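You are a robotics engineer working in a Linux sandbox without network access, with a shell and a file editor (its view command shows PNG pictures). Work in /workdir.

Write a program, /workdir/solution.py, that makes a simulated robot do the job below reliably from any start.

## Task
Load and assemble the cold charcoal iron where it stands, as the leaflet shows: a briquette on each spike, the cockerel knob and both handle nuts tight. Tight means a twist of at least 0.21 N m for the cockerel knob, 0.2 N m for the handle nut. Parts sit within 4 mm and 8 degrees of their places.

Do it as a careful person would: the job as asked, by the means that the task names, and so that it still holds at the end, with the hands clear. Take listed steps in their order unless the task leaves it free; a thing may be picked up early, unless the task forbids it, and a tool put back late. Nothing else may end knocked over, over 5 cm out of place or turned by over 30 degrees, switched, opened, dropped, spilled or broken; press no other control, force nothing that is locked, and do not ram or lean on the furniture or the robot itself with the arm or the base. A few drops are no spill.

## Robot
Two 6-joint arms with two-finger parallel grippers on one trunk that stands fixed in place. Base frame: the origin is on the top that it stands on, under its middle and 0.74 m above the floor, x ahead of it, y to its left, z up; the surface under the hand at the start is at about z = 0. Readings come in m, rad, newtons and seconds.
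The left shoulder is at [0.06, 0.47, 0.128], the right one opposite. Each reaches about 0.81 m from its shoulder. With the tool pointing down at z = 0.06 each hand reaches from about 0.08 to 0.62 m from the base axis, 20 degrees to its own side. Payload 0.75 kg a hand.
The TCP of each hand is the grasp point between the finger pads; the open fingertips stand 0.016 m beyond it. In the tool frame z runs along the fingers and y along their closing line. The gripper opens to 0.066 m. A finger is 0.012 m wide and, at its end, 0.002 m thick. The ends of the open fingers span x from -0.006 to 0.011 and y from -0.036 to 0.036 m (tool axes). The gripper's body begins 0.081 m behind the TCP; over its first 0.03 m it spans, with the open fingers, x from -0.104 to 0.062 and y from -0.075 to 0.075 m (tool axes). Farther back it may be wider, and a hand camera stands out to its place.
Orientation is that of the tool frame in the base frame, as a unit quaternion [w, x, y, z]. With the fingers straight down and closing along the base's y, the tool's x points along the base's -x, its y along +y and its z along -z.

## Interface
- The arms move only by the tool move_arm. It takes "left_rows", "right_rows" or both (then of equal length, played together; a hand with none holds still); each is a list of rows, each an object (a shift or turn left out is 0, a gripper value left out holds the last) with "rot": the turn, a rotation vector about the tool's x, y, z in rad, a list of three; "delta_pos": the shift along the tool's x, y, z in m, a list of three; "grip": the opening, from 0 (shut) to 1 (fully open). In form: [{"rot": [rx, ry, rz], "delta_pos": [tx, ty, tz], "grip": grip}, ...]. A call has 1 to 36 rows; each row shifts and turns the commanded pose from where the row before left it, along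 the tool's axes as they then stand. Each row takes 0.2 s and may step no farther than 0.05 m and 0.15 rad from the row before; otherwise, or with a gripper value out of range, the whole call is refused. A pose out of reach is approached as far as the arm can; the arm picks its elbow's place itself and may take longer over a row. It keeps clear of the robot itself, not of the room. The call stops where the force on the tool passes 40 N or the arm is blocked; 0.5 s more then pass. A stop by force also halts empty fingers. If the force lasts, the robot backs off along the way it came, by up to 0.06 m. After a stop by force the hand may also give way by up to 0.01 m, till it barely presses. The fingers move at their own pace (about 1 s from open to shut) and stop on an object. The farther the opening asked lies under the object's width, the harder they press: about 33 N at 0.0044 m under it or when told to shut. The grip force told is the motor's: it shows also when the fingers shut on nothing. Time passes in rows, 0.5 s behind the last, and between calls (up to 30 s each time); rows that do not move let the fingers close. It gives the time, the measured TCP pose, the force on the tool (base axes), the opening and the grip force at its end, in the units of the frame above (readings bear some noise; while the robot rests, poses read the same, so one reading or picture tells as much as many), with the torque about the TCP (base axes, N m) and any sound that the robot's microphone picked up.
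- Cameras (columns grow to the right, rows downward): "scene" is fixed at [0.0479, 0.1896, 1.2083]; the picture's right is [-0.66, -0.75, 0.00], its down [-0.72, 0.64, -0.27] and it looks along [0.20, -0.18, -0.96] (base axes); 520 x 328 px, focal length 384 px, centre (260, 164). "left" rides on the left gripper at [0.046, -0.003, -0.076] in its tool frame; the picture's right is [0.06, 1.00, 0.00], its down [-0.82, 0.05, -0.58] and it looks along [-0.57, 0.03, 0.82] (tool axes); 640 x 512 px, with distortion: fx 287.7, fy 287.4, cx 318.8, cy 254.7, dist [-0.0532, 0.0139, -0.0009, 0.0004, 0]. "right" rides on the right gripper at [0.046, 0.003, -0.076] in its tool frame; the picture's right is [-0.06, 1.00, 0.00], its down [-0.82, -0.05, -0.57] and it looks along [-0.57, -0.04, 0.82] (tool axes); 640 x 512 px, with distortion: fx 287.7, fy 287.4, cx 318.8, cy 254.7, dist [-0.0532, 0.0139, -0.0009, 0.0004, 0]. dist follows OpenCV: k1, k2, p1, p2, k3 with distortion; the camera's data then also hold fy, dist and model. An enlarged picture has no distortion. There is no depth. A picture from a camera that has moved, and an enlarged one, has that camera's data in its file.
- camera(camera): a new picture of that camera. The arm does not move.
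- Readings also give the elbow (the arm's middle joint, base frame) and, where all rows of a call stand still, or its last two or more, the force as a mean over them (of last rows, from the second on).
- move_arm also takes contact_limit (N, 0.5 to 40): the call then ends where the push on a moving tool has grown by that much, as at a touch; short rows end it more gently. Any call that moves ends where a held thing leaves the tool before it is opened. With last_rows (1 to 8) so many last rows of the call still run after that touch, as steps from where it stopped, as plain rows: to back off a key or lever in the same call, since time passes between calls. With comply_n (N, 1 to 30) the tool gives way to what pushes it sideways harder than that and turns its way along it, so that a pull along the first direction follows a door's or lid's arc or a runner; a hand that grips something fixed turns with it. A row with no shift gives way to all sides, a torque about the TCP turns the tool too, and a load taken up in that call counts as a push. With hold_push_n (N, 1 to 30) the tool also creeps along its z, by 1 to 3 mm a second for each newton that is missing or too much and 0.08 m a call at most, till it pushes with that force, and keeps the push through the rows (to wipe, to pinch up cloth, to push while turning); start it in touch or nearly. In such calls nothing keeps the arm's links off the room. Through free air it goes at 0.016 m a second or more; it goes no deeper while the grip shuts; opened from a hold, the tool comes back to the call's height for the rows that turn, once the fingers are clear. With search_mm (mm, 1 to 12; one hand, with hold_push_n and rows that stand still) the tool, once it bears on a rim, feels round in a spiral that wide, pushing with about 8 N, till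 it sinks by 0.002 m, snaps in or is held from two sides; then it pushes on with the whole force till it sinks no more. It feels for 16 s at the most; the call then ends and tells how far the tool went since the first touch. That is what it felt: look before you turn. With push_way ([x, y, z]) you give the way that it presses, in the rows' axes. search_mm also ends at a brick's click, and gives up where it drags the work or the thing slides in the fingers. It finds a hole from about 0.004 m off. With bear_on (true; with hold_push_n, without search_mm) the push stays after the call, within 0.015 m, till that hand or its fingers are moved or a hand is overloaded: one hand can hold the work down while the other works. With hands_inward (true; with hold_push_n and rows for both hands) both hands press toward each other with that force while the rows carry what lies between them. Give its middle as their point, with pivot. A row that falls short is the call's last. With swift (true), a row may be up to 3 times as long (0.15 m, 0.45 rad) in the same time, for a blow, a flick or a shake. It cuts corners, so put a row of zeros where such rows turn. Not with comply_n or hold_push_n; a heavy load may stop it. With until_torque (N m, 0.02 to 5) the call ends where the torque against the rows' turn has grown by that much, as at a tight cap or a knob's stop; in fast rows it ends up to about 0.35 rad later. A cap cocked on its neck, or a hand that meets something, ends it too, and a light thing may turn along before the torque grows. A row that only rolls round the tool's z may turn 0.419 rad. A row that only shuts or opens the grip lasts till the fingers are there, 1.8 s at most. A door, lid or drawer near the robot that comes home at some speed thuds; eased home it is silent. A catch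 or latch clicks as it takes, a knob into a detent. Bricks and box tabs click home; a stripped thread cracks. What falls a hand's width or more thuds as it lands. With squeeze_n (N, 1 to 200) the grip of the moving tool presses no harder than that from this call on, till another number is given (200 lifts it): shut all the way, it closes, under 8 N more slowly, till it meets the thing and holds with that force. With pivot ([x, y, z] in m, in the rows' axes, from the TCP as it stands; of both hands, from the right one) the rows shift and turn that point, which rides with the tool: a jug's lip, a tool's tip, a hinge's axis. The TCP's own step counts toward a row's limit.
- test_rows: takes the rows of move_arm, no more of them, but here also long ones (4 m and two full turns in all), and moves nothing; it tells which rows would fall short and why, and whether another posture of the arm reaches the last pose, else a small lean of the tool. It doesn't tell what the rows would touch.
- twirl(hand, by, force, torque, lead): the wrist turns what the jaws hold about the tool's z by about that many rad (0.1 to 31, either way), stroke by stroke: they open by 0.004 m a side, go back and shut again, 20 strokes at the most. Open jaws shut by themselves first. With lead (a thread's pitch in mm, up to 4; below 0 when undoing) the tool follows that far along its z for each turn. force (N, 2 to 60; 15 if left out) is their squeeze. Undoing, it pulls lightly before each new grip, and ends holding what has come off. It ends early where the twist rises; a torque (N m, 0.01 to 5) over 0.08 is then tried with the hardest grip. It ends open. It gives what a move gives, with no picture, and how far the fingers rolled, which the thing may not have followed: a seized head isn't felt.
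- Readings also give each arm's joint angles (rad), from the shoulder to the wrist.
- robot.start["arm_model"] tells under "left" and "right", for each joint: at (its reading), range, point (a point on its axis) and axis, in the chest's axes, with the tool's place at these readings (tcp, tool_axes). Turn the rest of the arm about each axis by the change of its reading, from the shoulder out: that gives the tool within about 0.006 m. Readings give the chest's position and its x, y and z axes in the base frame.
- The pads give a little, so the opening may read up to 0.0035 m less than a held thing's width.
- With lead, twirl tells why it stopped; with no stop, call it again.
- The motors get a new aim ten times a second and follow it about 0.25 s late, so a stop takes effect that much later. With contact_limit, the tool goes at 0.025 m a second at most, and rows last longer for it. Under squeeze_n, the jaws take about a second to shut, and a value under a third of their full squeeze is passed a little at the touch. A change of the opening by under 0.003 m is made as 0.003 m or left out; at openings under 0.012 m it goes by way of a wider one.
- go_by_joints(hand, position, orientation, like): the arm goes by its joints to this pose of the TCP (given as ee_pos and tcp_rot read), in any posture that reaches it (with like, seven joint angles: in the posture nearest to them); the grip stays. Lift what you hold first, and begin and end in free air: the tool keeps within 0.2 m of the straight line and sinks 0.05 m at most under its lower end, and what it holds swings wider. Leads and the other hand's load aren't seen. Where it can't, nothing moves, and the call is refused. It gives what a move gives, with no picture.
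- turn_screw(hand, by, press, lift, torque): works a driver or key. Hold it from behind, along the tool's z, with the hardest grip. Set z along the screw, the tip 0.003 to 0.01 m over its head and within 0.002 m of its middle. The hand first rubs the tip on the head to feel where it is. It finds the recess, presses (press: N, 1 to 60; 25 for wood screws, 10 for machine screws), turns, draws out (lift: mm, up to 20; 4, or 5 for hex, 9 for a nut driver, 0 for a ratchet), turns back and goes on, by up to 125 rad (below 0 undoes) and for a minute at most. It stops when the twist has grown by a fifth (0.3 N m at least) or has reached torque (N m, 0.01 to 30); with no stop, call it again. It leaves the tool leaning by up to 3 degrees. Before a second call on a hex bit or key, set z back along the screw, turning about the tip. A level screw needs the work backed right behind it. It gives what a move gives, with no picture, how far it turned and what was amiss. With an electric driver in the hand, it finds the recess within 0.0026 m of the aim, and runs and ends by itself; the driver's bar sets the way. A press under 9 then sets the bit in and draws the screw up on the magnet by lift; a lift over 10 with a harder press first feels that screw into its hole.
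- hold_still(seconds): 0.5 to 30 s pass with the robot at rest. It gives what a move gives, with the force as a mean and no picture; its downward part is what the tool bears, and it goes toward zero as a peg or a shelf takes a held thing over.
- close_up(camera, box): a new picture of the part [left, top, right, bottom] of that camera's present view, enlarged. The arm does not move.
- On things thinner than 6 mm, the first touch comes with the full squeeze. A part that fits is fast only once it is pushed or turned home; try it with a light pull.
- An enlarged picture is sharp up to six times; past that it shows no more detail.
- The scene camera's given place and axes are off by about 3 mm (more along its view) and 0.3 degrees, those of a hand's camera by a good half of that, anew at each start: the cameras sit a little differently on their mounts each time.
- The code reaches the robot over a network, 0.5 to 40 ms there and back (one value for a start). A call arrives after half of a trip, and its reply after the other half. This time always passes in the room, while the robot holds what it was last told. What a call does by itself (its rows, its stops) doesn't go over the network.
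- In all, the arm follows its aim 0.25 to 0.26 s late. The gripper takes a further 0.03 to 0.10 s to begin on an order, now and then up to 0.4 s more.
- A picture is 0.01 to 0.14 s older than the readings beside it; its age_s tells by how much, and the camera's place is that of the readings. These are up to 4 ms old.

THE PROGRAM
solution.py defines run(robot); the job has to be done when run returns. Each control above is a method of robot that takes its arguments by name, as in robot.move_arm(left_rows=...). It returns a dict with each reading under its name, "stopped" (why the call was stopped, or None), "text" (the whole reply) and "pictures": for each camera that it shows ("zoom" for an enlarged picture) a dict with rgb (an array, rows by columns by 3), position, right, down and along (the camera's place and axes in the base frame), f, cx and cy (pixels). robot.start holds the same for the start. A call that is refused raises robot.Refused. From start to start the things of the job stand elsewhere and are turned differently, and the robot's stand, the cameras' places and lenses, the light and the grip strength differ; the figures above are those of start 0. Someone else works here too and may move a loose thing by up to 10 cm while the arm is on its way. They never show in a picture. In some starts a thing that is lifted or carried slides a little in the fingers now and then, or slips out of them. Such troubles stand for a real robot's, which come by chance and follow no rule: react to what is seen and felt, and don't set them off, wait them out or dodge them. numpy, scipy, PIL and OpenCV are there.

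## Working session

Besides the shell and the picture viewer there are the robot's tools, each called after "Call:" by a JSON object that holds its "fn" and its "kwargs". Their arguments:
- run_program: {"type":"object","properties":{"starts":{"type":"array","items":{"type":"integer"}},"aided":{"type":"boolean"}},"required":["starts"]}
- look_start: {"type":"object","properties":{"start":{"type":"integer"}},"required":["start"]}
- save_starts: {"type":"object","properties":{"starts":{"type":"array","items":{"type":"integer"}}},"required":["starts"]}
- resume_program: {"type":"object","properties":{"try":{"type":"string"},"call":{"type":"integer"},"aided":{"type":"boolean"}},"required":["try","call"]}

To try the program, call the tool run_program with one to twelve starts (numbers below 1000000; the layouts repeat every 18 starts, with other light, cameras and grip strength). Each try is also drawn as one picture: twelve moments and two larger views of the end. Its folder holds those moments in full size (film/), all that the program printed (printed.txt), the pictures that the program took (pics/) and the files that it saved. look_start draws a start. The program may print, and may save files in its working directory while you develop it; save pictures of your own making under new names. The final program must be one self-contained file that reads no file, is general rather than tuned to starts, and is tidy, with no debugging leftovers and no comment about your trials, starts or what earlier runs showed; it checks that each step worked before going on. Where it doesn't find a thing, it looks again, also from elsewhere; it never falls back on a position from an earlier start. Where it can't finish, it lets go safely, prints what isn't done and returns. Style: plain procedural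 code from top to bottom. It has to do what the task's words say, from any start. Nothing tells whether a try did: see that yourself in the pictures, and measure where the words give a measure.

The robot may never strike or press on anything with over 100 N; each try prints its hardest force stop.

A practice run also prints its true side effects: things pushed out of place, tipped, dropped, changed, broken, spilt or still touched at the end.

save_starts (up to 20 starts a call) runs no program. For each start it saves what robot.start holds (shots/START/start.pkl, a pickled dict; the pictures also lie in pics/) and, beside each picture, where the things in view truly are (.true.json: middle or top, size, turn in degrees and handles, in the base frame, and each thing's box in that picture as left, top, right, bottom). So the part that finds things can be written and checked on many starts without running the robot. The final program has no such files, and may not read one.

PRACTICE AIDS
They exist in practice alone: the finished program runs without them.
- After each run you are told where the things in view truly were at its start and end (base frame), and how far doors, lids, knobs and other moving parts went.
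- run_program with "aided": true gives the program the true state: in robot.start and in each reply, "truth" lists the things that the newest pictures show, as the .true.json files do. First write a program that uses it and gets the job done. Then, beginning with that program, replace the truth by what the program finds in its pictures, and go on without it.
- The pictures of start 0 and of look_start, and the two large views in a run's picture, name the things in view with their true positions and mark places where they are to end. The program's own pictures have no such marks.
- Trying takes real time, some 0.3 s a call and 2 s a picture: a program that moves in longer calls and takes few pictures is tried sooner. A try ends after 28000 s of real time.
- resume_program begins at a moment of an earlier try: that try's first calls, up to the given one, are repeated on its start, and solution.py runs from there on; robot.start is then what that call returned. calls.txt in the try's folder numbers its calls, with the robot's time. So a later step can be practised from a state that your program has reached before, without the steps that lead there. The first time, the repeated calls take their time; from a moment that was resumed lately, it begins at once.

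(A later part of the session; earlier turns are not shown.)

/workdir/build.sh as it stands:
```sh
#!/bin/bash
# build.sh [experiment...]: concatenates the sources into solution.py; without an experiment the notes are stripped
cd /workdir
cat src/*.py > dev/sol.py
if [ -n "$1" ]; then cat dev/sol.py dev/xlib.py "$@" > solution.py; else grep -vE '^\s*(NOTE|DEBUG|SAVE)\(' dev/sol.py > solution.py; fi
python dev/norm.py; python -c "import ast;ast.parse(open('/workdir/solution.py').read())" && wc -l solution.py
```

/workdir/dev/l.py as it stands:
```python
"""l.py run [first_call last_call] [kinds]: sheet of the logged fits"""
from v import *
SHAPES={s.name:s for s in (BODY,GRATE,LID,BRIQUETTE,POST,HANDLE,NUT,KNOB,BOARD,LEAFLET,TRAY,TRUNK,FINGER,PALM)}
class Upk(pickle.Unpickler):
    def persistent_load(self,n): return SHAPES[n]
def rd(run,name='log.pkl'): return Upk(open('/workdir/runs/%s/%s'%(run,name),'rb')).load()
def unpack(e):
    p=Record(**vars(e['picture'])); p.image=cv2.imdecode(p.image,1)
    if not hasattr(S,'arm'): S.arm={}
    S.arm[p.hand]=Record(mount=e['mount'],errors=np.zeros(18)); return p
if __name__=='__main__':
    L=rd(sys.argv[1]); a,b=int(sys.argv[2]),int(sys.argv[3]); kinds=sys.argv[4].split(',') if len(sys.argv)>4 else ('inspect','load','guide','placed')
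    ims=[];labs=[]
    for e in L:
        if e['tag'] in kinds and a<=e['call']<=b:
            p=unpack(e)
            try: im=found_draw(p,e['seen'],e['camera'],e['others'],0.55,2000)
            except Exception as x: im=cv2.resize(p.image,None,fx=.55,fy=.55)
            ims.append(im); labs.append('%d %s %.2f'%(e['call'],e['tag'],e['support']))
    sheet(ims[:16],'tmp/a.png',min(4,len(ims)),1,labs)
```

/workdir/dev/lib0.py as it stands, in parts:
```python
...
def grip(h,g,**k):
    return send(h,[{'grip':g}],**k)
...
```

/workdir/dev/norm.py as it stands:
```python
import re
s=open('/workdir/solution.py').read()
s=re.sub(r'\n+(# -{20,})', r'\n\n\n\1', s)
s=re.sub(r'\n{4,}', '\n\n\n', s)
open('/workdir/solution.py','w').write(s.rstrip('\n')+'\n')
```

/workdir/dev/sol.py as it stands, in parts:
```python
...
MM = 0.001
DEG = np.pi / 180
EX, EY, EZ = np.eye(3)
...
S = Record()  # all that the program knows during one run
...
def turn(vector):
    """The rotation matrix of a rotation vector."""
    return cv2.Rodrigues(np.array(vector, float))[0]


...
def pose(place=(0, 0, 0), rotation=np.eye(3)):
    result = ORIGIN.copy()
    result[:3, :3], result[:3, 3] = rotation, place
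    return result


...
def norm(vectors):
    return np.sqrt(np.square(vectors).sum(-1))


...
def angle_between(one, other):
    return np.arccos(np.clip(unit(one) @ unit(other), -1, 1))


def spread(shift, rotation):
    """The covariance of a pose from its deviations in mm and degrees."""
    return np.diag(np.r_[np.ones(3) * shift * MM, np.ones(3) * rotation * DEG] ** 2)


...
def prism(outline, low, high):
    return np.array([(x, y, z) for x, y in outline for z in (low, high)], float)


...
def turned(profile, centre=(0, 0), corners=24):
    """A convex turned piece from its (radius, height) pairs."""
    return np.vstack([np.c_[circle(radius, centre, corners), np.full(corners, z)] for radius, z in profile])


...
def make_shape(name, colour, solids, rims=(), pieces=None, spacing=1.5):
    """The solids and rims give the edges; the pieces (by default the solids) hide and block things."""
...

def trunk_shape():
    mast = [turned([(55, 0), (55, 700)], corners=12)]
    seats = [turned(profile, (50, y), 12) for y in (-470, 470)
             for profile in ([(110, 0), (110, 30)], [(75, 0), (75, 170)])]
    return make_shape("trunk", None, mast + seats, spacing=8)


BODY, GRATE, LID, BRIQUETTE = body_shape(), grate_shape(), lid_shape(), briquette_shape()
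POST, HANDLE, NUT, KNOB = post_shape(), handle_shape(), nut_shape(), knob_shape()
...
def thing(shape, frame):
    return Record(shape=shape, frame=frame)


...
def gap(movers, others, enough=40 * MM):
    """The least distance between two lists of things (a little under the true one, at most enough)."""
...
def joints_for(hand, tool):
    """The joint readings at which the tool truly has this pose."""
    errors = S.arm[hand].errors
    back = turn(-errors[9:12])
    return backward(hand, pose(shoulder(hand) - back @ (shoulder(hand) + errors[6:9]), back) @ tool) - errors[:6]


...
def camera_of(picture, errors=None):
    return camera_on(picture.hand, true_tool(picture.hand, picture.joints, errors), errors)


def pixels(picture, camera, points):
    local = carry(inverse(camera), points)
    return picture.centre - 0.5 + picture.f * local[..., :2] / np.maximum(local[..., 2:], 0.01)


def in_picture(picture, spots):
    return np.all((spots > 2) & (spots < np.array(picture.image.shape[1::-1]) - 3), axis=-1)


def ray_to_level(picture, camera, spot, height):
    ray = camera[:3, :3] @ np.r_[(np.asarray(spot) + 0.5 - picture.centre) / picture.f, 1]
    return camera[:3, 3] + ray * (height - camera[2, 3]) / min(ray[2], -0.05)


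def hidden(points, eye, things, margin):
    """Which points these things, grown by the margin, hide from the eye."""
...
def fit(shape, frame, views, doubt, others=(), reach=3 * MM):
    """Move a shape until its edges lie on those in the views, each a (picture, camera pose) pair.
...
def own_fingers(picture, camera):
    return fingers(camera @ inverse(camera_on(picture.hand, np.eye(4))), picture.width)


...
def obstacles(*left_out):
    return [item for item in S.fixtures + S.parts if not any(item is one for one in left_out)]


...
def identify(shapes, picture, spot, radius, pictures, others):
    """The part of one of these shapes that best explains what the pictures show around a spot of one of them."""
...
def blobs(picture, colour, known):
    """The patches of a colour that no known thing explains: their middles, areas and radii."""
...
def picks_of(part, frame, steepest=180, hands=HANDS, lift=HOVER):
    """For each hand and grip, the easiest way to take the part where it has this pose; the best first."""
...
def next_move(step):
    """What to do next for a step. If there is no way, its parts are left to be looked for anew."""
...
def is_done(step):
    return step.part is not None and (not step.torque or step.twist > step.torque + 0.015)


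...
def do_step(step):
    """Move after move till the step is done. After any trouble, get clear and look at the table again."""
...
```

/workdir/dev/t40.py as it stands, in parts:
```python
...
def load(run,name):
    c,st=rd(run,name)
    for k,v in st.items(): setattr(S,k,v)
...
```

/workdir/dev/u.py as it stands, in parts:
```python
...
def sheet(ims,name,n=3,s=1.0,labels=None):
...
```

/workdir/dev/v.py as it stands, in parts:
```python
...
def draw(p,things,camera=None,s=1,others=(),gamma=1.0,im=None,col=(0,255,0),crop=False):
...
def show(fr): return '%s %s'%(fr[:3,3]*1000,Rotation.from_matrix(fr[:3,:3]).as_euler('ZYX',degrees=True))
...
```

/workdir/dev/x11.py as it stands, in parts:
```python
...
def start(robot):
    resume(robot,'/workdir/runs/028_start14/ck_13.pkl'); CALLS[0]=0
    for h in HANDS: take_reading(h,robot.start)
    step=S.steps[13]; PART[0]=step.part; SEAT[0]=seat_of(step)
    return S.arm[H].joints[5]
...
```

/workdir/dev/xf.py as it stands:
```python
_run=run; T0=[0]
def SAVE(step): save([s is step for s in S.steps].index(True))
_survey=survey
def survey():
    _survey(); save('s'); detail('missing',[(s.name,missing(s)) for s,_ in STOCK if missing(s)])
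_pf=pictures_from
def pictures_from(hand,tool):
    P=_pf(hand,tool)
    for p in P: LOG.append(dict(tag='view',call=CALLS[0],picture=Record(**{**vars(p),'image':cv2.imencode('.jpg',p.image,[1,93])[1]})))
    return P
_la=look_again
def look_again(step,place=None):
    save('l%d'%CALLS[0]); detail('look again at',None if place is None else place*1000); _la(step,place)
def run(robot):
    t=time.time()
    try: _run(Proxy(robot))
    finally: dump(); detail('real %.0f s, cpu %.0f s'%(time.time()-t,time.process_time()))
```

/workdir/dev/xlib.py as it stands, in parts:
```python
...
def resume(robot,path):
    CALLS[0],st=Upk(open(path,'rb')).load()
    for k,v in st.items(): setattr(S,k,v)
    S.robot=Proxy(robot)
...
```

```bash
cd /workdir && sed -n 1,60p runs/038_start123/detail.txt | cut -c1-170; ls runs/038_start123 | head -40; python - <<'EOF'
import json
m=json.load(open('/workdir/start0/pics/000_scene.json')); print(m.keys())
import pickle
s=pickle.load(open('/workdir/shots/0/start.pkl','rb'))
for j in s['arm_model']['right']['joints'] if 'joints' in s['arm_model']['right'] else s['arm_model']['right']: print(j)
EOF
```

```text
[85] checkpoint s
[85] missing []
[85] MOVE grate left pitch 18 cost 0.9 [227. 235.   8.] tilt 0 FINAL
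[87] inspect grate [-0.1 -0.  -0.9 -0.   0.1 -0.1] sup 0.97 len 651
[94] grip grate [-0.6  0.2  0.4] [ 0.9 -0.7  0.1  0.2  0.3  0.1] 13.6
[96] load grate [ 0.2 -0.3 -0.4  0.2  0.3  0.2] sup 0.99 len 519
[98] guide body [-0.2  0.  -0.   0.  -0.   0.1] sup 0.99 len 326
[100] load grate [ 3.3  0.1  1.9 -0.1  5.5 -0.2] sup 0.97 len 524
[105] entry grate [-0.6  0.8 -3.4]
[106] load grate [ 0.9  0.1  2.5 -0.2  2.6  0.1] sup 0.98 len 509
[109] load grate [ 0.  -0.1  0.2  0.   0.2  0.2] sup 0.97 len 513
[116] entry grate [-0.9  0.9 -4.3]
[117] load grate [ 0.2 -0.  -0.1 -0.   0.2  0.1] sup 0.97 len 509
[119] seat grate [ 0.8 -2.1  5.  -0.5 -0.3 -0. ]
[120] load grate [-0. -0.  0.  0.  0. -0.] sup 0.98 len 477
[123] load grate [-0.1  0.   0.1 -0.1 -0.1  0.2] sup 0.97 len 513
[133] entry grate [ 0.5  1.2 -6.1]
[134] load grate [ 0.1 -0.  -0.1 -0.   0.   0.1] sup 0.97 len 511
[135] seat grate [-0.2  0.9  0.3 -0.4 -0.4  0.1]
[136] load grate [-0.1  0.2  0.  -0.5 -0.2  0.2] sup 0.99 len 510
[139] placed grate [-0.2  2.   0.9 -0.1  0.  -0.1] sup 0.98 len 678
[139] checkpoint 0
[139] MOVE briquette right pitch 25 cost 2.2 [  95. -313.   21.] tilt 0 FINAL
[142] inspect briquette [ 0.6  0.3  0.3 -0.  -0.2 -0.2] sup 1.00 len 113
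[148] grip briquette [0.5 0.2 0.6] [ 0.9 -0.3 -0.7  0.2  0.2 -0. ] 23.8
[150] load briquette [-0.6 -0.2  0.3 -0.1  0.5 -0.3] sup 0.94 len 83
[151] STOPPED move_arm stopped in row 1 (right hand): the held thing left the tool; the commanded pose is now the measured one
[151] TROUBLE stopped in row 1 (right hand): the held thing left the tool; the commanded pose is now the measured one
[153] checkpoint l153
[153] look again at [  97.8 -310.9   80.2]
[163] in seat briquette 1 [   0.     0.     0.    -0.    -0.1 -140. ] 0.00 0.0
[163] looked 0 [('briquette', 1)]
[209] iron [ 0.   0.2 -0.3 -0.  -0.  -0.1] 0.99 2317.4
[209] in seat briquette 1 [-1.   0.8 -0.7  1.9  0.7 40. ] 0.31 403.9
[209] looked 1 [('briquette', 1)]
[251] iron [ 0.2  0.1 -0.4 -0.  -0.  -0.1] 0.99 2556.1
[251] in seat briquette 1 [  -0.2    0.7   -1.3    0.9    1.1 -165.2] 0.39 305.2
[251] looked 2 [('briquette', 1)]
[298] iron [-0.3 -0.1 -0.3  0.   0.  -0.1] 0.93 2361.2
[298] in seat briquette 1 [-1.2  0.9  0.5  3.3 -0.8 67.4] 0.47 361.4
[298] looked 3 [('briquette', 1)]
[298] MOVE briquette right pitch -6 cost 1.9 [ 311. -226.   29.] tilt 0 FINAL
[301] inspect briquette [ 0.2 -0.5 -0.4 -0.1  0.2  0.4] sup 0.98 len 175
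[308] grip briquette [-0.4  0.  -0.2] [ 0.8  0.9  1.   0.1  0.1 -0.1] 23.8
[310] load briquette [-0.8 -0.2 -0.6 -0.   0.  -0.2] sup 1.00 len 139
[312] guide body [ 0.8 -0.4 -0.2 -0.  -0.   0.1] sup 0.97 len 427
[314] load briquette [ 1.  -0.1  3.5  0.2  3.5 -0.1] sup 0.96 len 145
[319] entry briquette [-1.2 -1.  -7. ]
[320] seat briquette [-0.8 -0.7 -0.3  0.   0.1  0.1]
[323] placed briquette [-0.4 -1.1  0.5  0.2 -0.   0. ] sup 0.95 len 160
[323] checkpoint 1
[323] MOVE briquette right pitch -12 cost 1.8 [ 232. -234.   30.] tilt 0 FINAL
[325] inspect briquette [-0.1 -0.3 -0.2 -0.   0.2  0.3] sup 0.97 len 182
[329] grip briquette [0.1 0.2 0.8] [-0.8  0.3 -0.8  0.2 -0.4  0.1] 23.8
[331] load briquette [-0.1 -0.2 -0.  -0.5 -0.3  0.1] sup 1.00 len 145
[333] guide body [-0.3 -0.2  0.2  0.   0.   0. ] sup 0.99 len 418
[335] load briquette [ 0.1  0.  -0.1 -0.1  0.1 -0.1] sup 0.98 len 145
[340] entry briquette [ -0.3  -0.9 -11.8]
[341] seat briquette [ 0.5  1.  -0.6 -0.1 -0.2  0.3]
[344] placed briquette [ 0.7  0.8  0.3  0.1 -0.   0.1] sup 0.96 len 184
calls.txt
ck_0.pkl
ck_1.pkl
ck_2.pkl
ck_3.pkl
ck_4.pkl
ck_5.pkl
ck_l1012.pkl
ck_l1158.pkl
ck_l1304.pkl
ck_l153.pkl
ck_l429.pkl
ck_l574.pkl
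ck_l720.pkl
ck_l866.pkl
ck_s.pkl
detail.txt
film
film.png
log.pkl
pics
printed.txt
solution.py
dict_keys(['position', 'right', 'down', 'along', 'f', 'cx', 'cy', 'age_s'])
at
range
point
axis
slides
tcp
tool_axes
```

View /workdir/runs/038_start123/film.png

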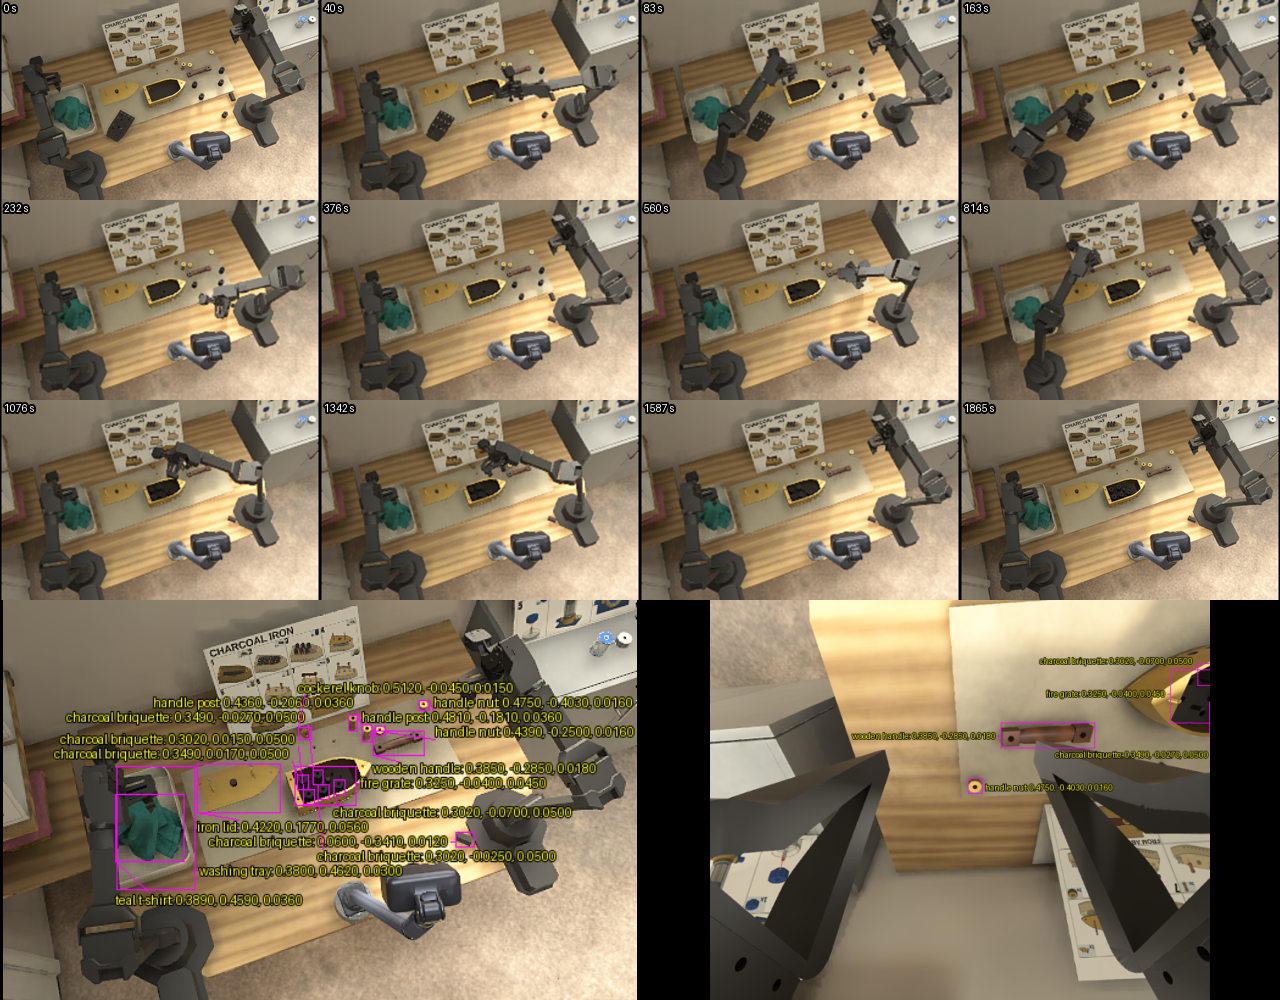

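```bash
cd /workdir/dev && export OMP_NUM_THREADS=1 && cat v.py | head -60; cat > tg3.py <<'EOF'
from l import *
import sol
run='038_start123'
n,st=rd(run,'ck_l153.pkl')
for k,v in st.items(): setattr(S,k,v)
L=rd(run); ims=[];labs=[]
b=thing(BRIQUETTE,pose((0.06,-0.341,0.0123),turn(EZ*45*DEG)@turn(EY*90*DEG)))
for e in L:
    if e['tag']=='view' and e['call']<300:
        p=Record(**vars(e['picture'])); p.image=cv2.imdecode(p.image,1)
        cam=camera_of(p); sp=pixels(p,cam,b.frame[:3,3])
        if in_picture(p,sp):
            print(e['call'],p.hand,p.f,sp, hidden(b.frame[None,:3,3],cam[:3,3],own_fingers(p,cam),0))
            im=draw(p,[b,S.fixtures[0]]); ims.append(cv2.resize(im,None,fx=.6,fy=.6)); labs.append(str(e['call']))
sheet(ims[:9],'/workdir/tmp/a.png',3,1,labs)
import pickle
s=pickle.load(open('/workdir/shots/0/start.pkl','rb')); print(s['arm_model']['right']['range'])
EOF
cd /workdir && PYTHONPATH=dev python dev/tg3.py
```

```text
import sys; sys.path.insert(0,'/workdir/dev')
import subprocess; subprocess.run('cd /workdir; cat src/*.py > dev/sol.py',shell=True)
import builtins; builtins.DEBUG=builtins.NOTE=lambda *a:None
from sol import *
import sol, pickle, json, glob, time
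from u import load, sheet, plot
np.set_printoptions(precision=2,suppress=True,linewidth=200)
def setup(start):
    S0=pickle.load(open(f'/workdir/shots/{start%18}/start.pkl','rb'))
    S.arm={h:Record(errors=np.zeros(18),mount=inverse(read_pose(S0,h))@camera_pose(S0['pictures'][h]),width=0.066) for h in HANDS}
    return S0
def pic(e):
    if 'picture' in e: return e['picture']
    S.arm[e['hand']].width=e.get('width',0.066); d=e['pic']
    if 'dist' in d:
        K=np.array([[d['f'],0,d['cx']-.5],[0,d['fy'],d['cy']-.5],[0,0,1]]); K2=K.copy(); K2[1,1]=d['f']
        d=dict(d,rgb=cv2.undistort(d['rgb'],K,np.array(d['dist']),None,K2))
    p=make_picture(e['hand'],d); return p
def draw(p,things,camera=None,s=1,others=(),gamma=1.0,im=None,col=(0,255,0),crop=False):
    camera=camera_of(p) if camera is None else camera
    if im is None: im=cv2.resize((255*(p.image/255.)**gamma).astype(np.uint8),None,fx=s,fy=s,interpolation=cv2.INTER_CUBIC)
    al=[]
    for t in things:
        P,A,Ln,_=visible_edges(t.shape,t.frame,p,camera,[o for o in list(things)+list(others) if o is not t])
        uv=(pixels(p,camera,P)+0.5)*s-0.5; al.append(uv)
        for u,v in uv: cv2.circle(im,(int(round(u*16)),int(round(v*16))),14,col,-1,cv2.LINE_AA,4)
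    if crop and len(np.vstack(al)):
        al=np.vstack(al); a=np.maximum(al.min(0)-25,0).astype(int); b=(al.max(0)+25).astype(int); im=im[a[1]:b[1],a[0]:b[0]]
    return im
def show(fr): return '%s %s'%(fr[:3,3]*1000,Rotation.from_matrix(fr[:3,:3]).as_euler('ZYX',degrees=True))
def restore(path):
    L=pickle.load(open(path,'rb'))
    st=[e for e in L if e['tag']=='state'][-1]['state']
    for k,v in st.items(): setattr(S,k,v)
    canon(st)
    return L
def canon(st):
    sh={s.name:s for s in (BODY,GRATE,LID,BRIQUETTE,POST,HANDLE,NUT,KNOB,BOARD,LEAFLET,TRAY,TRUNK)}
    for t in list(S.fixtures)+list(S.parts)+list(S.landmarks): t.shape=sh[t.shape.name]
def world(start):
    L=restore('runs/012_start%s/log.pkl'%start)
    st=pickle.load(open('tmp/world%s.pkl'%start,'rb'))
    for k,v in st.items(): setattr(S,k,v)
    canon(st); return L
def found_draw(p,t,camera=None,others=(),s=3,pad=12):
    camera=camera_of(p) if camera is None else camera
    P,A,Ln,K=visible_edges(t.shape,t.frame,p,camera,others)
    off,st,pix=measure_edges(p,camera,P,A,K,0.8*MM)
    f=np.minimum(2*(st*np.exp(-0.5*(off/max(0.24*MM,0.8*pix))**2)).sum(1),1)
    uv=pixels(p,camera,P); a=np.maximum(uv.min(0)-pad,0).astype(int); b=(uv.max(0)+pad).astype(int)
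    s=s if s<20 else s/(b-a).max()
    im=cv2.resize(p.image[a[1]:b[1],a[0]:b[0]],None,fx=s,fy=s,interpolation=cv2.INTER_CUBIC)
    for (u,v),q in zip((uv-a+0.5)*s-0.5,f): cv2.circle(im,(int(u*16),int(v*16)),20,(0,255,0) if q>0.6 else (255,0,255),-1,cv2.LINE_AA,4)
    return imTraceback (most recent call last):
  File "/workdir/dev/tg3.py", line 1, in <module>
    from l import *
  File "/workdir/dev/l.py", line 2, in <module>
    from v import *
  File "/workdir/dev/v.py", line 4, in <module>
    from sol import *
  File "/workdir/dev/sol.py", line 5, in <module>
    import cv2
ModuleNotFoundError: No module named 'cv2'
```

View /workdir/tmp/a.png

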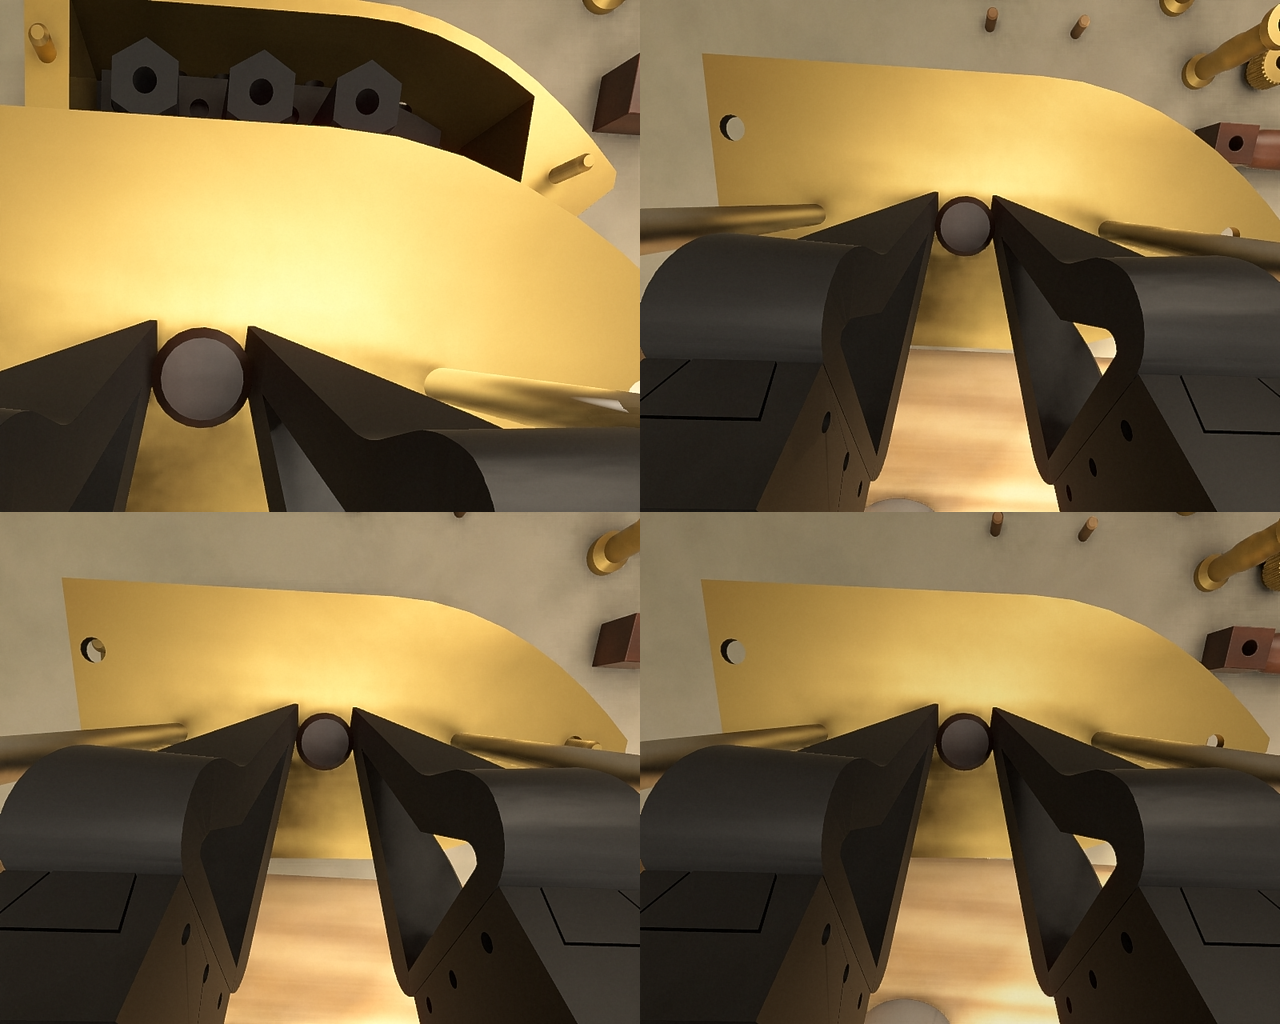

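```bash
cd /workdir && export OMP_NUM_THREADS=1 && python dev/tg3.py
```

```text
158 right 273.0 [358.83 100.37] [False]
158 right 548.0 [ 77.6  201.36] [False]
163 right 273.0 [308.48  81.98] [False]
163 right 546.7 [615.42 165.51] [False]
230 right 273.0 [159.38 108.98] [False]
230 right 546.7 [317.9  219.33] [False]
277 right 273.0 [407.74  10.9 ] [False]
277 right 548.0 [175.74  21.86] [False]
[[-3.05433, 3.05433], [-1.81514, 1.22173], [0.0, 0.0], [0.03491, 3.10669], [-3.05433, 3.05433], [-1.8326, 2.19911], [-3.05433, 3.05433]]
```

View /workdir/tmp/a.png

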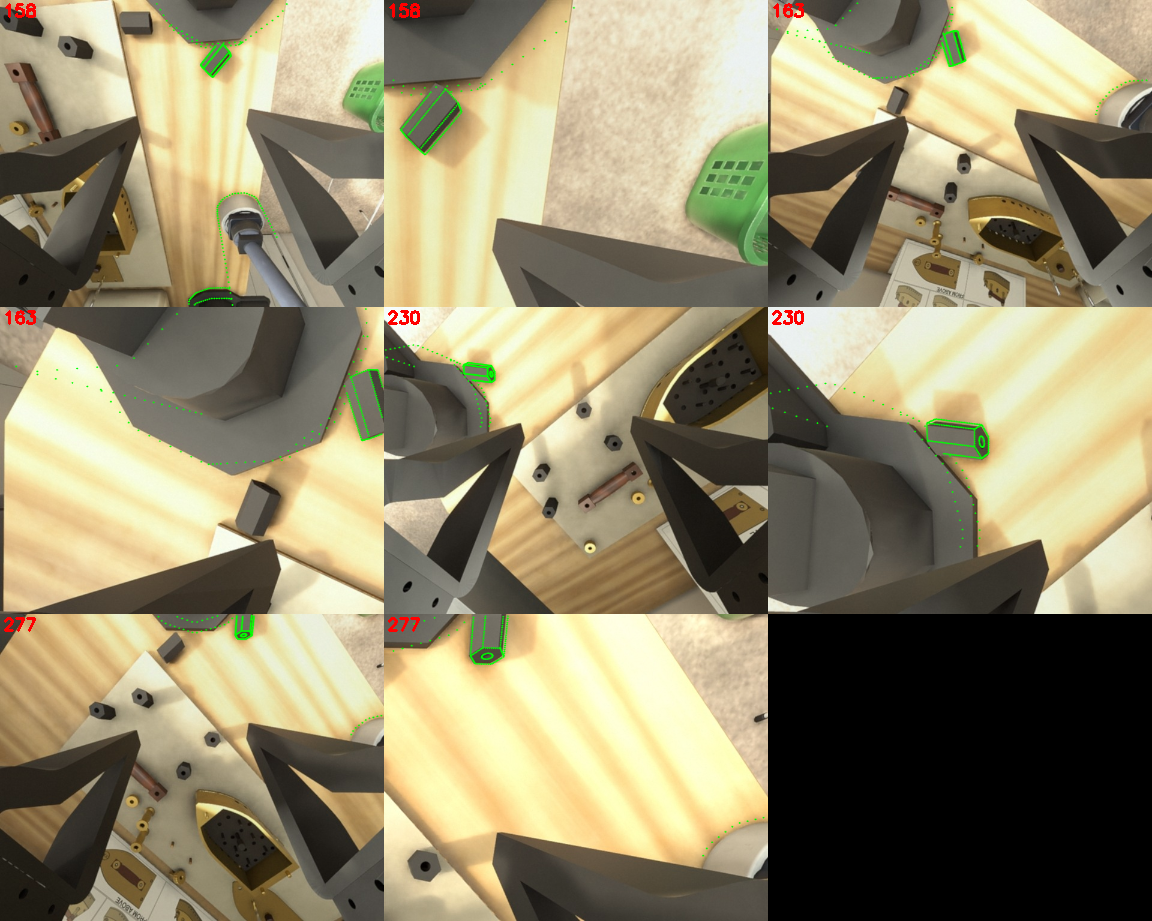

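```bash
cd /workdir && export OMP_NUM_THREADS=1 && cat > dev/tg4.py <<'EOF'
from l import *
import sol
run='038_start123'
n,st=rd(run,'ck_l153.pkl')
for k,v in st.items(): setattr(S,k,v)
L=rd(run); P=[]
for e in L:
    if e['tag']=='view' and e['call']<300:
        p=Record(**vars(e['picture'])); p.image=cv2.imdecode(p.image,1); p.call=e['call']; P.append(p)
b=thing(BRIQUETTE,pose((0.06,-0.341,0.0123),turn(EZ*45*DEG)@turn(EY*90*DEG)))
if __name__=='__main__':
    print('gap',gap([b],[S.fixtures[0]]))
    near=[p for p in P if p.call in(158,163)]
    known=[item for item in obstacles() if item is not S.board]
    for p in near:
        for spot,area,radius in blobs(p,'black',known):
            place=ray_to_level(p,camera_of(p),spot,0.02)
            if norm(place-b.frame[:3,3])<0.04:
                seen=identify([BRIQUETTE],p,spot,min(radius+10*MM,70*MM),near,known)
                print(p.call,p.f,area/MM**2,'support',seen.support,seen.length,seen.frame[:3,3]*1000,gap([seen],known))
    V=[(p,camera_of(p)) for p in P if p.hand=='right' and in_picture(p,pixels(p,camera_of(p),np.array([.1,-.39,0.])))]
    print(len(V))
    res=[]
    for r in range(92,108,2):
        for h in (4,8,12,16,20):
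            ang=(np.arange(8)+.5)*45*DEG
            sh=make_shape('p',None,[prism(np.c_[np.cos(ang),np.sin(ang)]*r/np.cos(22.5*DEG),0,h)],spacing=5)
            col=thing(make_shape('c',None,[turned([(60,0),(60,200)])],spacing=20),pose((0.06,-.47,0)))
            f=fit(sh,pose((0.06,-0.47,0)),V,spread((6,6,0.01),(0.01,0.01,1)),[col],6*MM)
            res.append((f.support,r,h,f.frame,sh))
    res.sort(key=lambda x:-x[0])
    for x in res[:6]: print('%.2f'%x[0],x[1],x[2],show(x[3]))
    t=thing(res[0][4],res[0][3])
    c=thing(make_shape('c',None,[turned([(55,0),(55,60)])],spacing=4),res[0][3])
    ims=[draw(p,[t,c],s=1) for p,_ in V if p.f>400][:4]
    sheet(ims,'/workdir/tmp/a.png',2,1,['']*len(ims))
EOF
python dev/tg4.py
```

```text
gap -0.003983596884456542
158 273.0 248.36395777135144 support 0.8844790056215683 0.20925044498494783 [  61.13 -342.21   11.89] -0.005213038810366055
158 548.0 904.4480387010353 support 0.8860028038242231 0.20923655465312474 [  61.13 -342.21   11.92] -0.005209306624389898
158 559.8 499.1677410001984 support 0.8911046116281018 0.20768282538316418 [  61.09 -342.22   11.69] -0.005226953440105375
163 273.0 250.76018905417402 support 0.8912893050898922 0.20771608086432503 [  61.1  -342.2    11.77] -0.005207398401220198
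163 546.7 203.30859734838788 support 0.886675061646589 0.2092082504045289 [  61.07 -342.21   11.66] -0.005218339336347522
163 548.0 135.10617642233345 support 0.8891529606168483 0.20771351751880887 [  61.1  -342.21   11.71] -0.005213559246364519Traceback (most recent call last):
  File "/workdir/dev/tg4.py", line 20, in <module>
    print(p.call,p.f,area/MM**2,'support',seen.support,seen.length,seen.frame[:3,3]*1000,gap([seen],known))
                                                       ^^^^^^^^^^^
AttributeError: 'types.SimpleNamespace' object has no attribute 'length'
```

View /workdir/tmp/a.png

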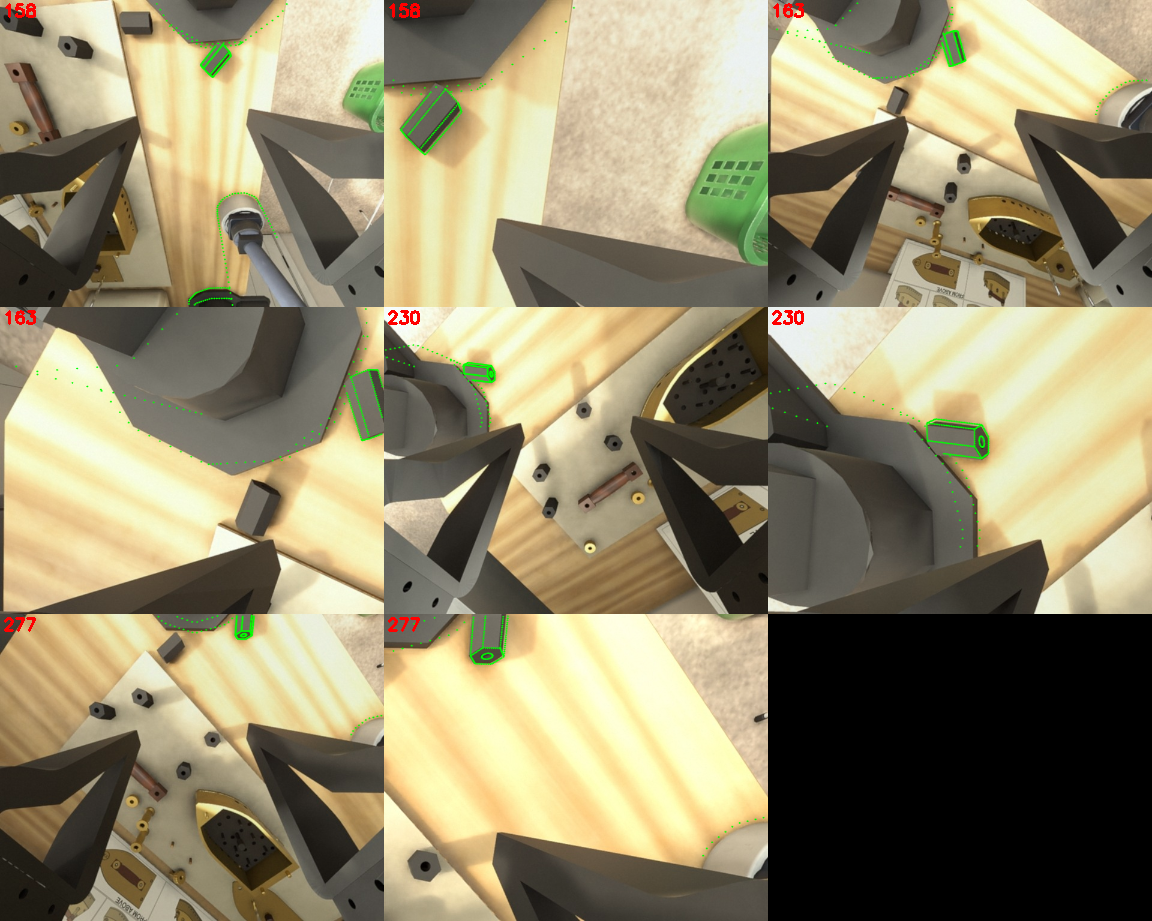

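```bash
cd /workdir && export OMP_NUM_THREADS=1 && sed -i 's/    for p in near:/    for p in []:/' dev/tg4.py && python dev/tg4.py
```

```text
gap -0.003983596884456542
12
0.86 102 8 [  60.96 -471.82    0.  ] [ 0.18 -0.    0.  ]
0.84 104 4 [  59.5  -473.37   -0.  ] [ 0.08 -0.   -0.  ]
0.81 104 8 [  59.03 -473.08   -0.  ] [-0.22  0.01  0.01]
0.77 102 4 [  61.13 -471.47    0.  ] [ 0.13 -0.    0.  ]
0.76 106 4 [  57.1  -473.87    0.  ] [-0.17  0.    0.01]
0.75 100 8 [  62.09 -469.86    0.01] [ 0.15 -0.01  0.01]
```

View /workdir/tmp/a.png

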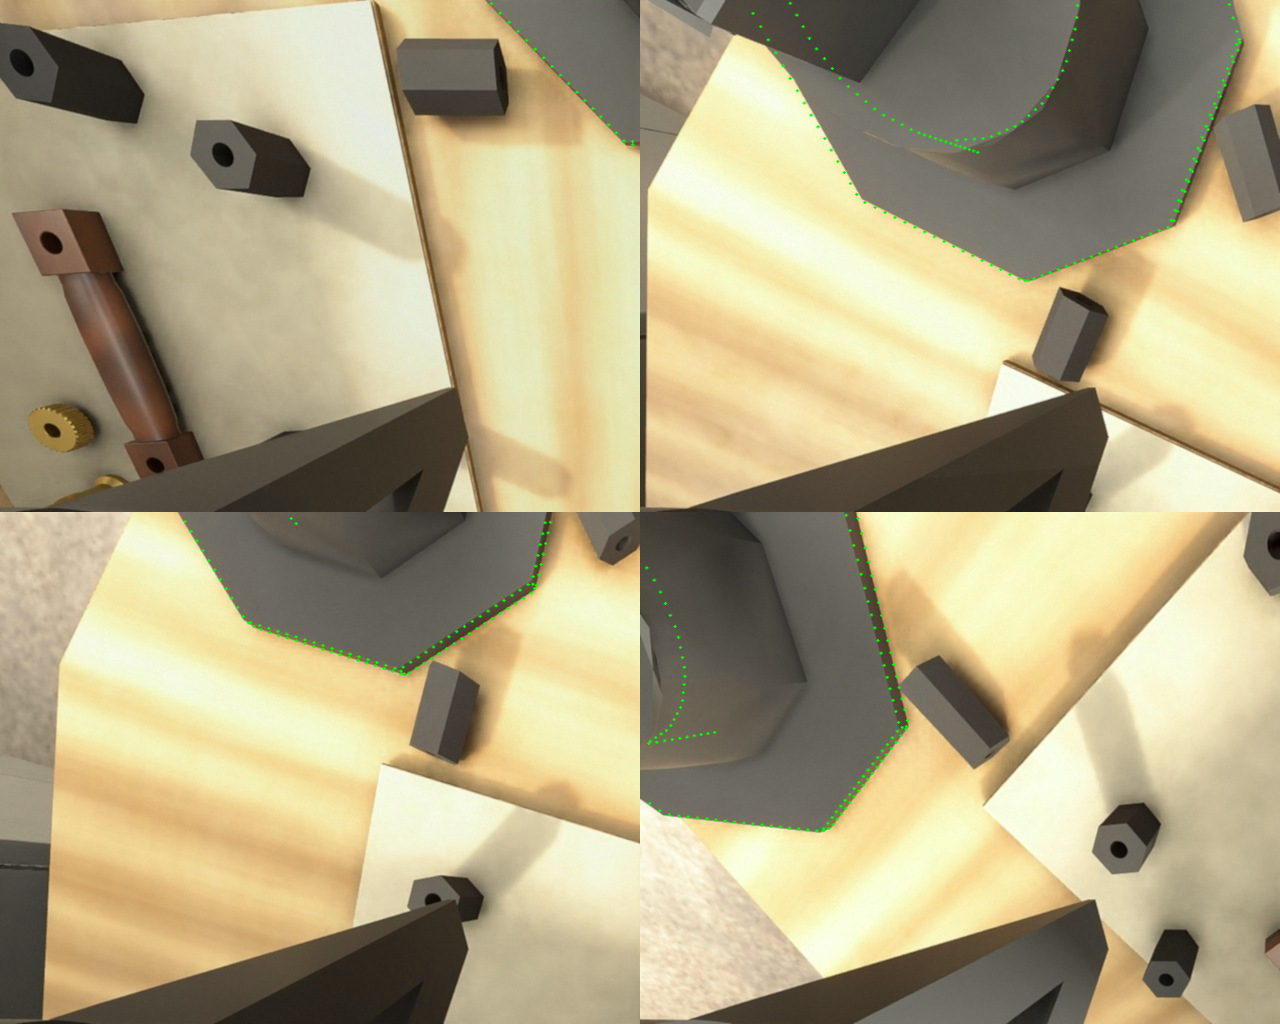

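```bash
cd /workdir && export OMP_NUM_THREADS=1 && python - <<'EOF'
s=open('src/20_shapes.py').read()
old=s[s.index('def trunk_shape'):s.index('BODY, GRATE, LID, BRIQUETTE =')]
new='''def trunk_shape():
    mast = [turned([(55, 0), (55, 700)], corners=12)]
    feet = [turned(profile, (60, y), 8) for y in (-470, 470)
            for profile in ([(106, 0), (106, 8)], [(68, 0), (68, 170)])]
    return make_shape("trunk", None, mast + feet, spacing=8)


'''
open('src/20_shapes.py','w').write(s.replace(old,new))
EOF
cat > dev/tg5.py <<'EOF'
from l import *
import sol
n,st=rd('038_start123','ck_5.pkl')
for k,v in st.items(): setattr(S,k,v)
step=S.steps[6]; base=list(S.parts)
rng=np.random.default_rng(int(sys.argv[1])); k=0
cases=[(0.061,-0.342,45)]
while len(cases)<int(sys.argv[2]):
    a=rng.uniform(20,110)*DEG; r=rng.uniform(0.115,0.15); cases.append((0.06+r*np.cos(a),-0.47+r*np.sin(a),rng.uniform(0,180)))
for x,y,yaw in cases:
    b=Record(shape=BRIQUETTE,frame=pose((x,y,0.0123),turn(EZ*yaw*DEG)@turn(EY*90*DEG)),support=1,placed=False)
    g=gap([b],[S.fixtures[0]])
    if g<-0.001: continue
    S.parts=base+[b]; t0=time.time(); picks=picks_of(b,b.frame)
    try: m=next_move(step); txt='pitch %d cost %.1f -> %s tilt %.0f q %s'%(m.grip.pitch,m.cost,(m.goal[:2,3]*1000).round(),angle_between(m.goal[:3,2],EZ)/DEG,joints_for(m.hand,m.tool))
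    except Trouble as t: txt=str(t)
    print('%4.0f %4.0f yaw %3.0f r %3.0f gap %2.0f picks %d'%(x*1000,y*1000,yaw,1000*np.hypot(x-.06,y+.47),g*1000,len(picks)),txt,'%.0fs'%(time.time()-t0),flush=True)
EOF
python dev/tg5.py 0 20
```

```text
  61 -342 yaw  45 r 128 gap  0 picks 10 pitch -52 cost 4.3 -> [ 300. -320.] tilt 0 q [1.14 0.07 2.47 0.25 1.26 0.18] 1s
  87 -349 yaw   7 r 124 gap  0 picks 8 pitch -57 cost 6.7 -> [ 280. -380.] tilt 0 q [ 0.72 -0.1   2.6   0.36  1.17  0.34] 2s
 193 -417 yaw 164 r 143 gap  0 picks 3 pitch 110 cost 8.9 -> [ 280. -380.] tilt 90 q [ 0.18 -0.21  2.62  0.2   1.06  0.32] 2s
  97 -335 yaw  98 r 141 gap  0 picks 12 pitch -52 cost 4.0 -> [ 300. -320.] tilt 0 q [ 1.49  0.13  2.37 -0.11  1.31 -0.16] 1s
  25 -331 yaw   0 r 144 gap  0 picks 0 no way to take a briquette 1s
 178 -385 yaw  97 r 145 gap  0 picks 23 pitch -52 cost 4.4 -> [ 300. -320.] tilt 0 q [ 1.14  0.06  2.48 -0.33  1.23 -0.36] 2s
 149 -375 yaw   5 r 130 gap  0 picks 9 pitch -57 cost 4.6 -> [ 280. -380.] tilt 0 q [0.45 0.   2.49 0.23 1.21 0.2 ] 1s
 178 -398 yaw 116 r 138 gap  0 picks 9 pitch -52 cost 6.2 -> [ 300. -320.] tilt 0 q [ 1.29 -0.04  2.62 -0.46  1.15 -0.44] 1s
  92 -346 yaw 179 r 128 gap  0 picks 6 pitch -52 cost 6.3 -> [ 300. -320.] tilt 180 q [ 0.61 -0.03  2.59  0.42  1.19  0.32] 1s
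  16 -338 yaw 117 r 139 gap  0 picks 0 no way to take a briquette 0s
  78 -343 yaw  24 r 129 gap  0 picks 11 pitch -57 cost 5.2 -> [ 280. -380.] tilt 0 q [ 0.92 -0.04  2.55  0.31  1.18  0.28] 1s
  72 -337 yaw  56 r 133 gap  0 picks 10 pitch -52 cost 4.0 -> [ 300. -320.] tilt 0 q [1.21 0.11 2.41 0.17 1.3  0.12] 1s
 125 -339 yaw 168 r 146 gap  0 picks 17 pitch -57 cost 5.0 -> [ 280. -380.] tilt 180 q [ 0.5  -0.06  2.57  0.43  1.13  0.41] 1s
 143 -363 yaw  58 r 135 gap  0 picks 10 pitch -57 cost 4.5 -> [ 280. -380.] tilt 0 q [ 0.95  0.06  2.41 -0.01  1.26 -0.07] 1s
 188 -403 yaw 142 r 144 gap  0 picks 3 pitch 125 cost 9.1 -> [ 280. -380.] tilt 90 q [-0.   -0.06  2.59  0.43  1.15  0.37] 2s
 169 -373 yaw  11 r 146 gap  0 picks 14 pitch -57 cost 4.2 -> [ 280. -380.] tilt 0 q [0.47 0.06 2.41 0.18 1.24 0.15] 1s
```

```bash
cd /workdir && grep -n "checkpoint 5" runs/038_start123/detail.txt && cat > dev/x14.py <<'EOF'
CK='/workdir/runs/038_start123/ck_5.pkl'
def begin(robot):
    resume(robot._r,CK); S.robot=robot
    KEEP[0]=S.steps
KEEP=[0]
def make_steps(): return KEEP[0]
def assemble():
    for step in S.steps[:8]:
        if not is_done(step): do_step(step); SAVE(step)
EOF
./build.sh dev/x14.py dev/xf.py
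```

```text
97:[428] checkpoint 5
2113 solution.py
```

Call:
{"fn": "resume_program", "kwargs": {"try": "038_start123", "call": 428}}

```text
start 123: the program ran to its end; ended at 754 s after 138 calls; force stops 0; side effects: none; picture: runs/039_start123/film.png
truly, at the start (base frame, m): fire grate middle [0.226, 0.237, 0.033], turned 131.0 degrees; charcoal briquette middle [0.231, -0.233, 0.029], turned -145.0 degrees; charcoal briquette middle [0.094, -0.312, 0.021], turned 145.0 degrees; charcoal briquette middle [0.178, -0.398, 0.012], turned 52.0 degrees; charcoal briquette middle [0.31, -0.225, 0.029], turned -90.0 degrees; charcoal briquette middle [0.341, -0.405, 0.029], turned -159.0 degrees; charcoal briquette middle [0.272, -0.369, 0.029], turned -93.0 degrees; iron lid middle [0.422, 0.177, 0.056], turned -90.0 degrees; handle post middle [0.481, -0.181, 0.036], turned -64.0 degrees; handle post middle [0.436, -0.206, 0.036], turned -104.0 degrees; wooden handle middle [0.385, -0.285, 0.018], turned -90.0 degrees; cockerel knob middle [0.512, -0.045, 0.015], turned 86.0 degrees; handle nut middle [0.439, -0.25, 0.016], turned 52.0 degrees; handle nut middle [0.475, -0.403, 0.016], turned -141.0 degrees; teal t-shirt middle [0.389, 0.459, 0.036], its own corners (two of the hem, then the upper outer ends) [[0.385, 0.538, 0.005], [0.393, 0.466, 0.005], [0.291, 0.41, 0.005], [0.466, 0.514, 0.005]], the middle of its top edge [0.366, 0.375, 0.009], 21% lying open; washing tray middle [0.38, 0.462, 0.03], turned -90.0 degrees
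truly, at the end (base frame, m): fire grate middle [0.325, -0.04, 0.045], turned -90.0 degrees; iron lid middle [0.324, -0.059, 0.122], turned -90.0 degrees; handle post middle [0.481, -0.181, 0.036], turned -64.0 degrees; handle post middle [0.436, -0.206, 0.036], turned -104.0 degrees; wooden handle middle [0.385, -0.285, 0.018], turned -90.0 degrees; cockerel knob middle [0.512, -0.045, 0.015], turned 86.0 degrees; handle nut middle [0.439, -0.25, 0.016], turned 52.0 degrees; handle nut middle [0.475, -0.403, 0.016], turned -141.0 degrees; teal t-shirt middle [0.389, 0.459, 0.036], its own corners (two of the hem, then the upper outer ends) [[0.385, 0.538, 0.005], [0.393, 0.466, 0.005], [0.291, 0.41, 0.005], [0.466, 0.514, 0.005]], the middle of its top edge [0.366, 0.375, 0.009], 21% lying open; washing tray middle [0.38, 0.462, 0.03], turned -90.0 degrees; leaflet middle [0.443, 0.832, 0.453], turned -90.0 degrees
briquette 6: no way to take a briquette
Not done: cockerel knob, rear post, front post, handle, rear nut, front nut
```

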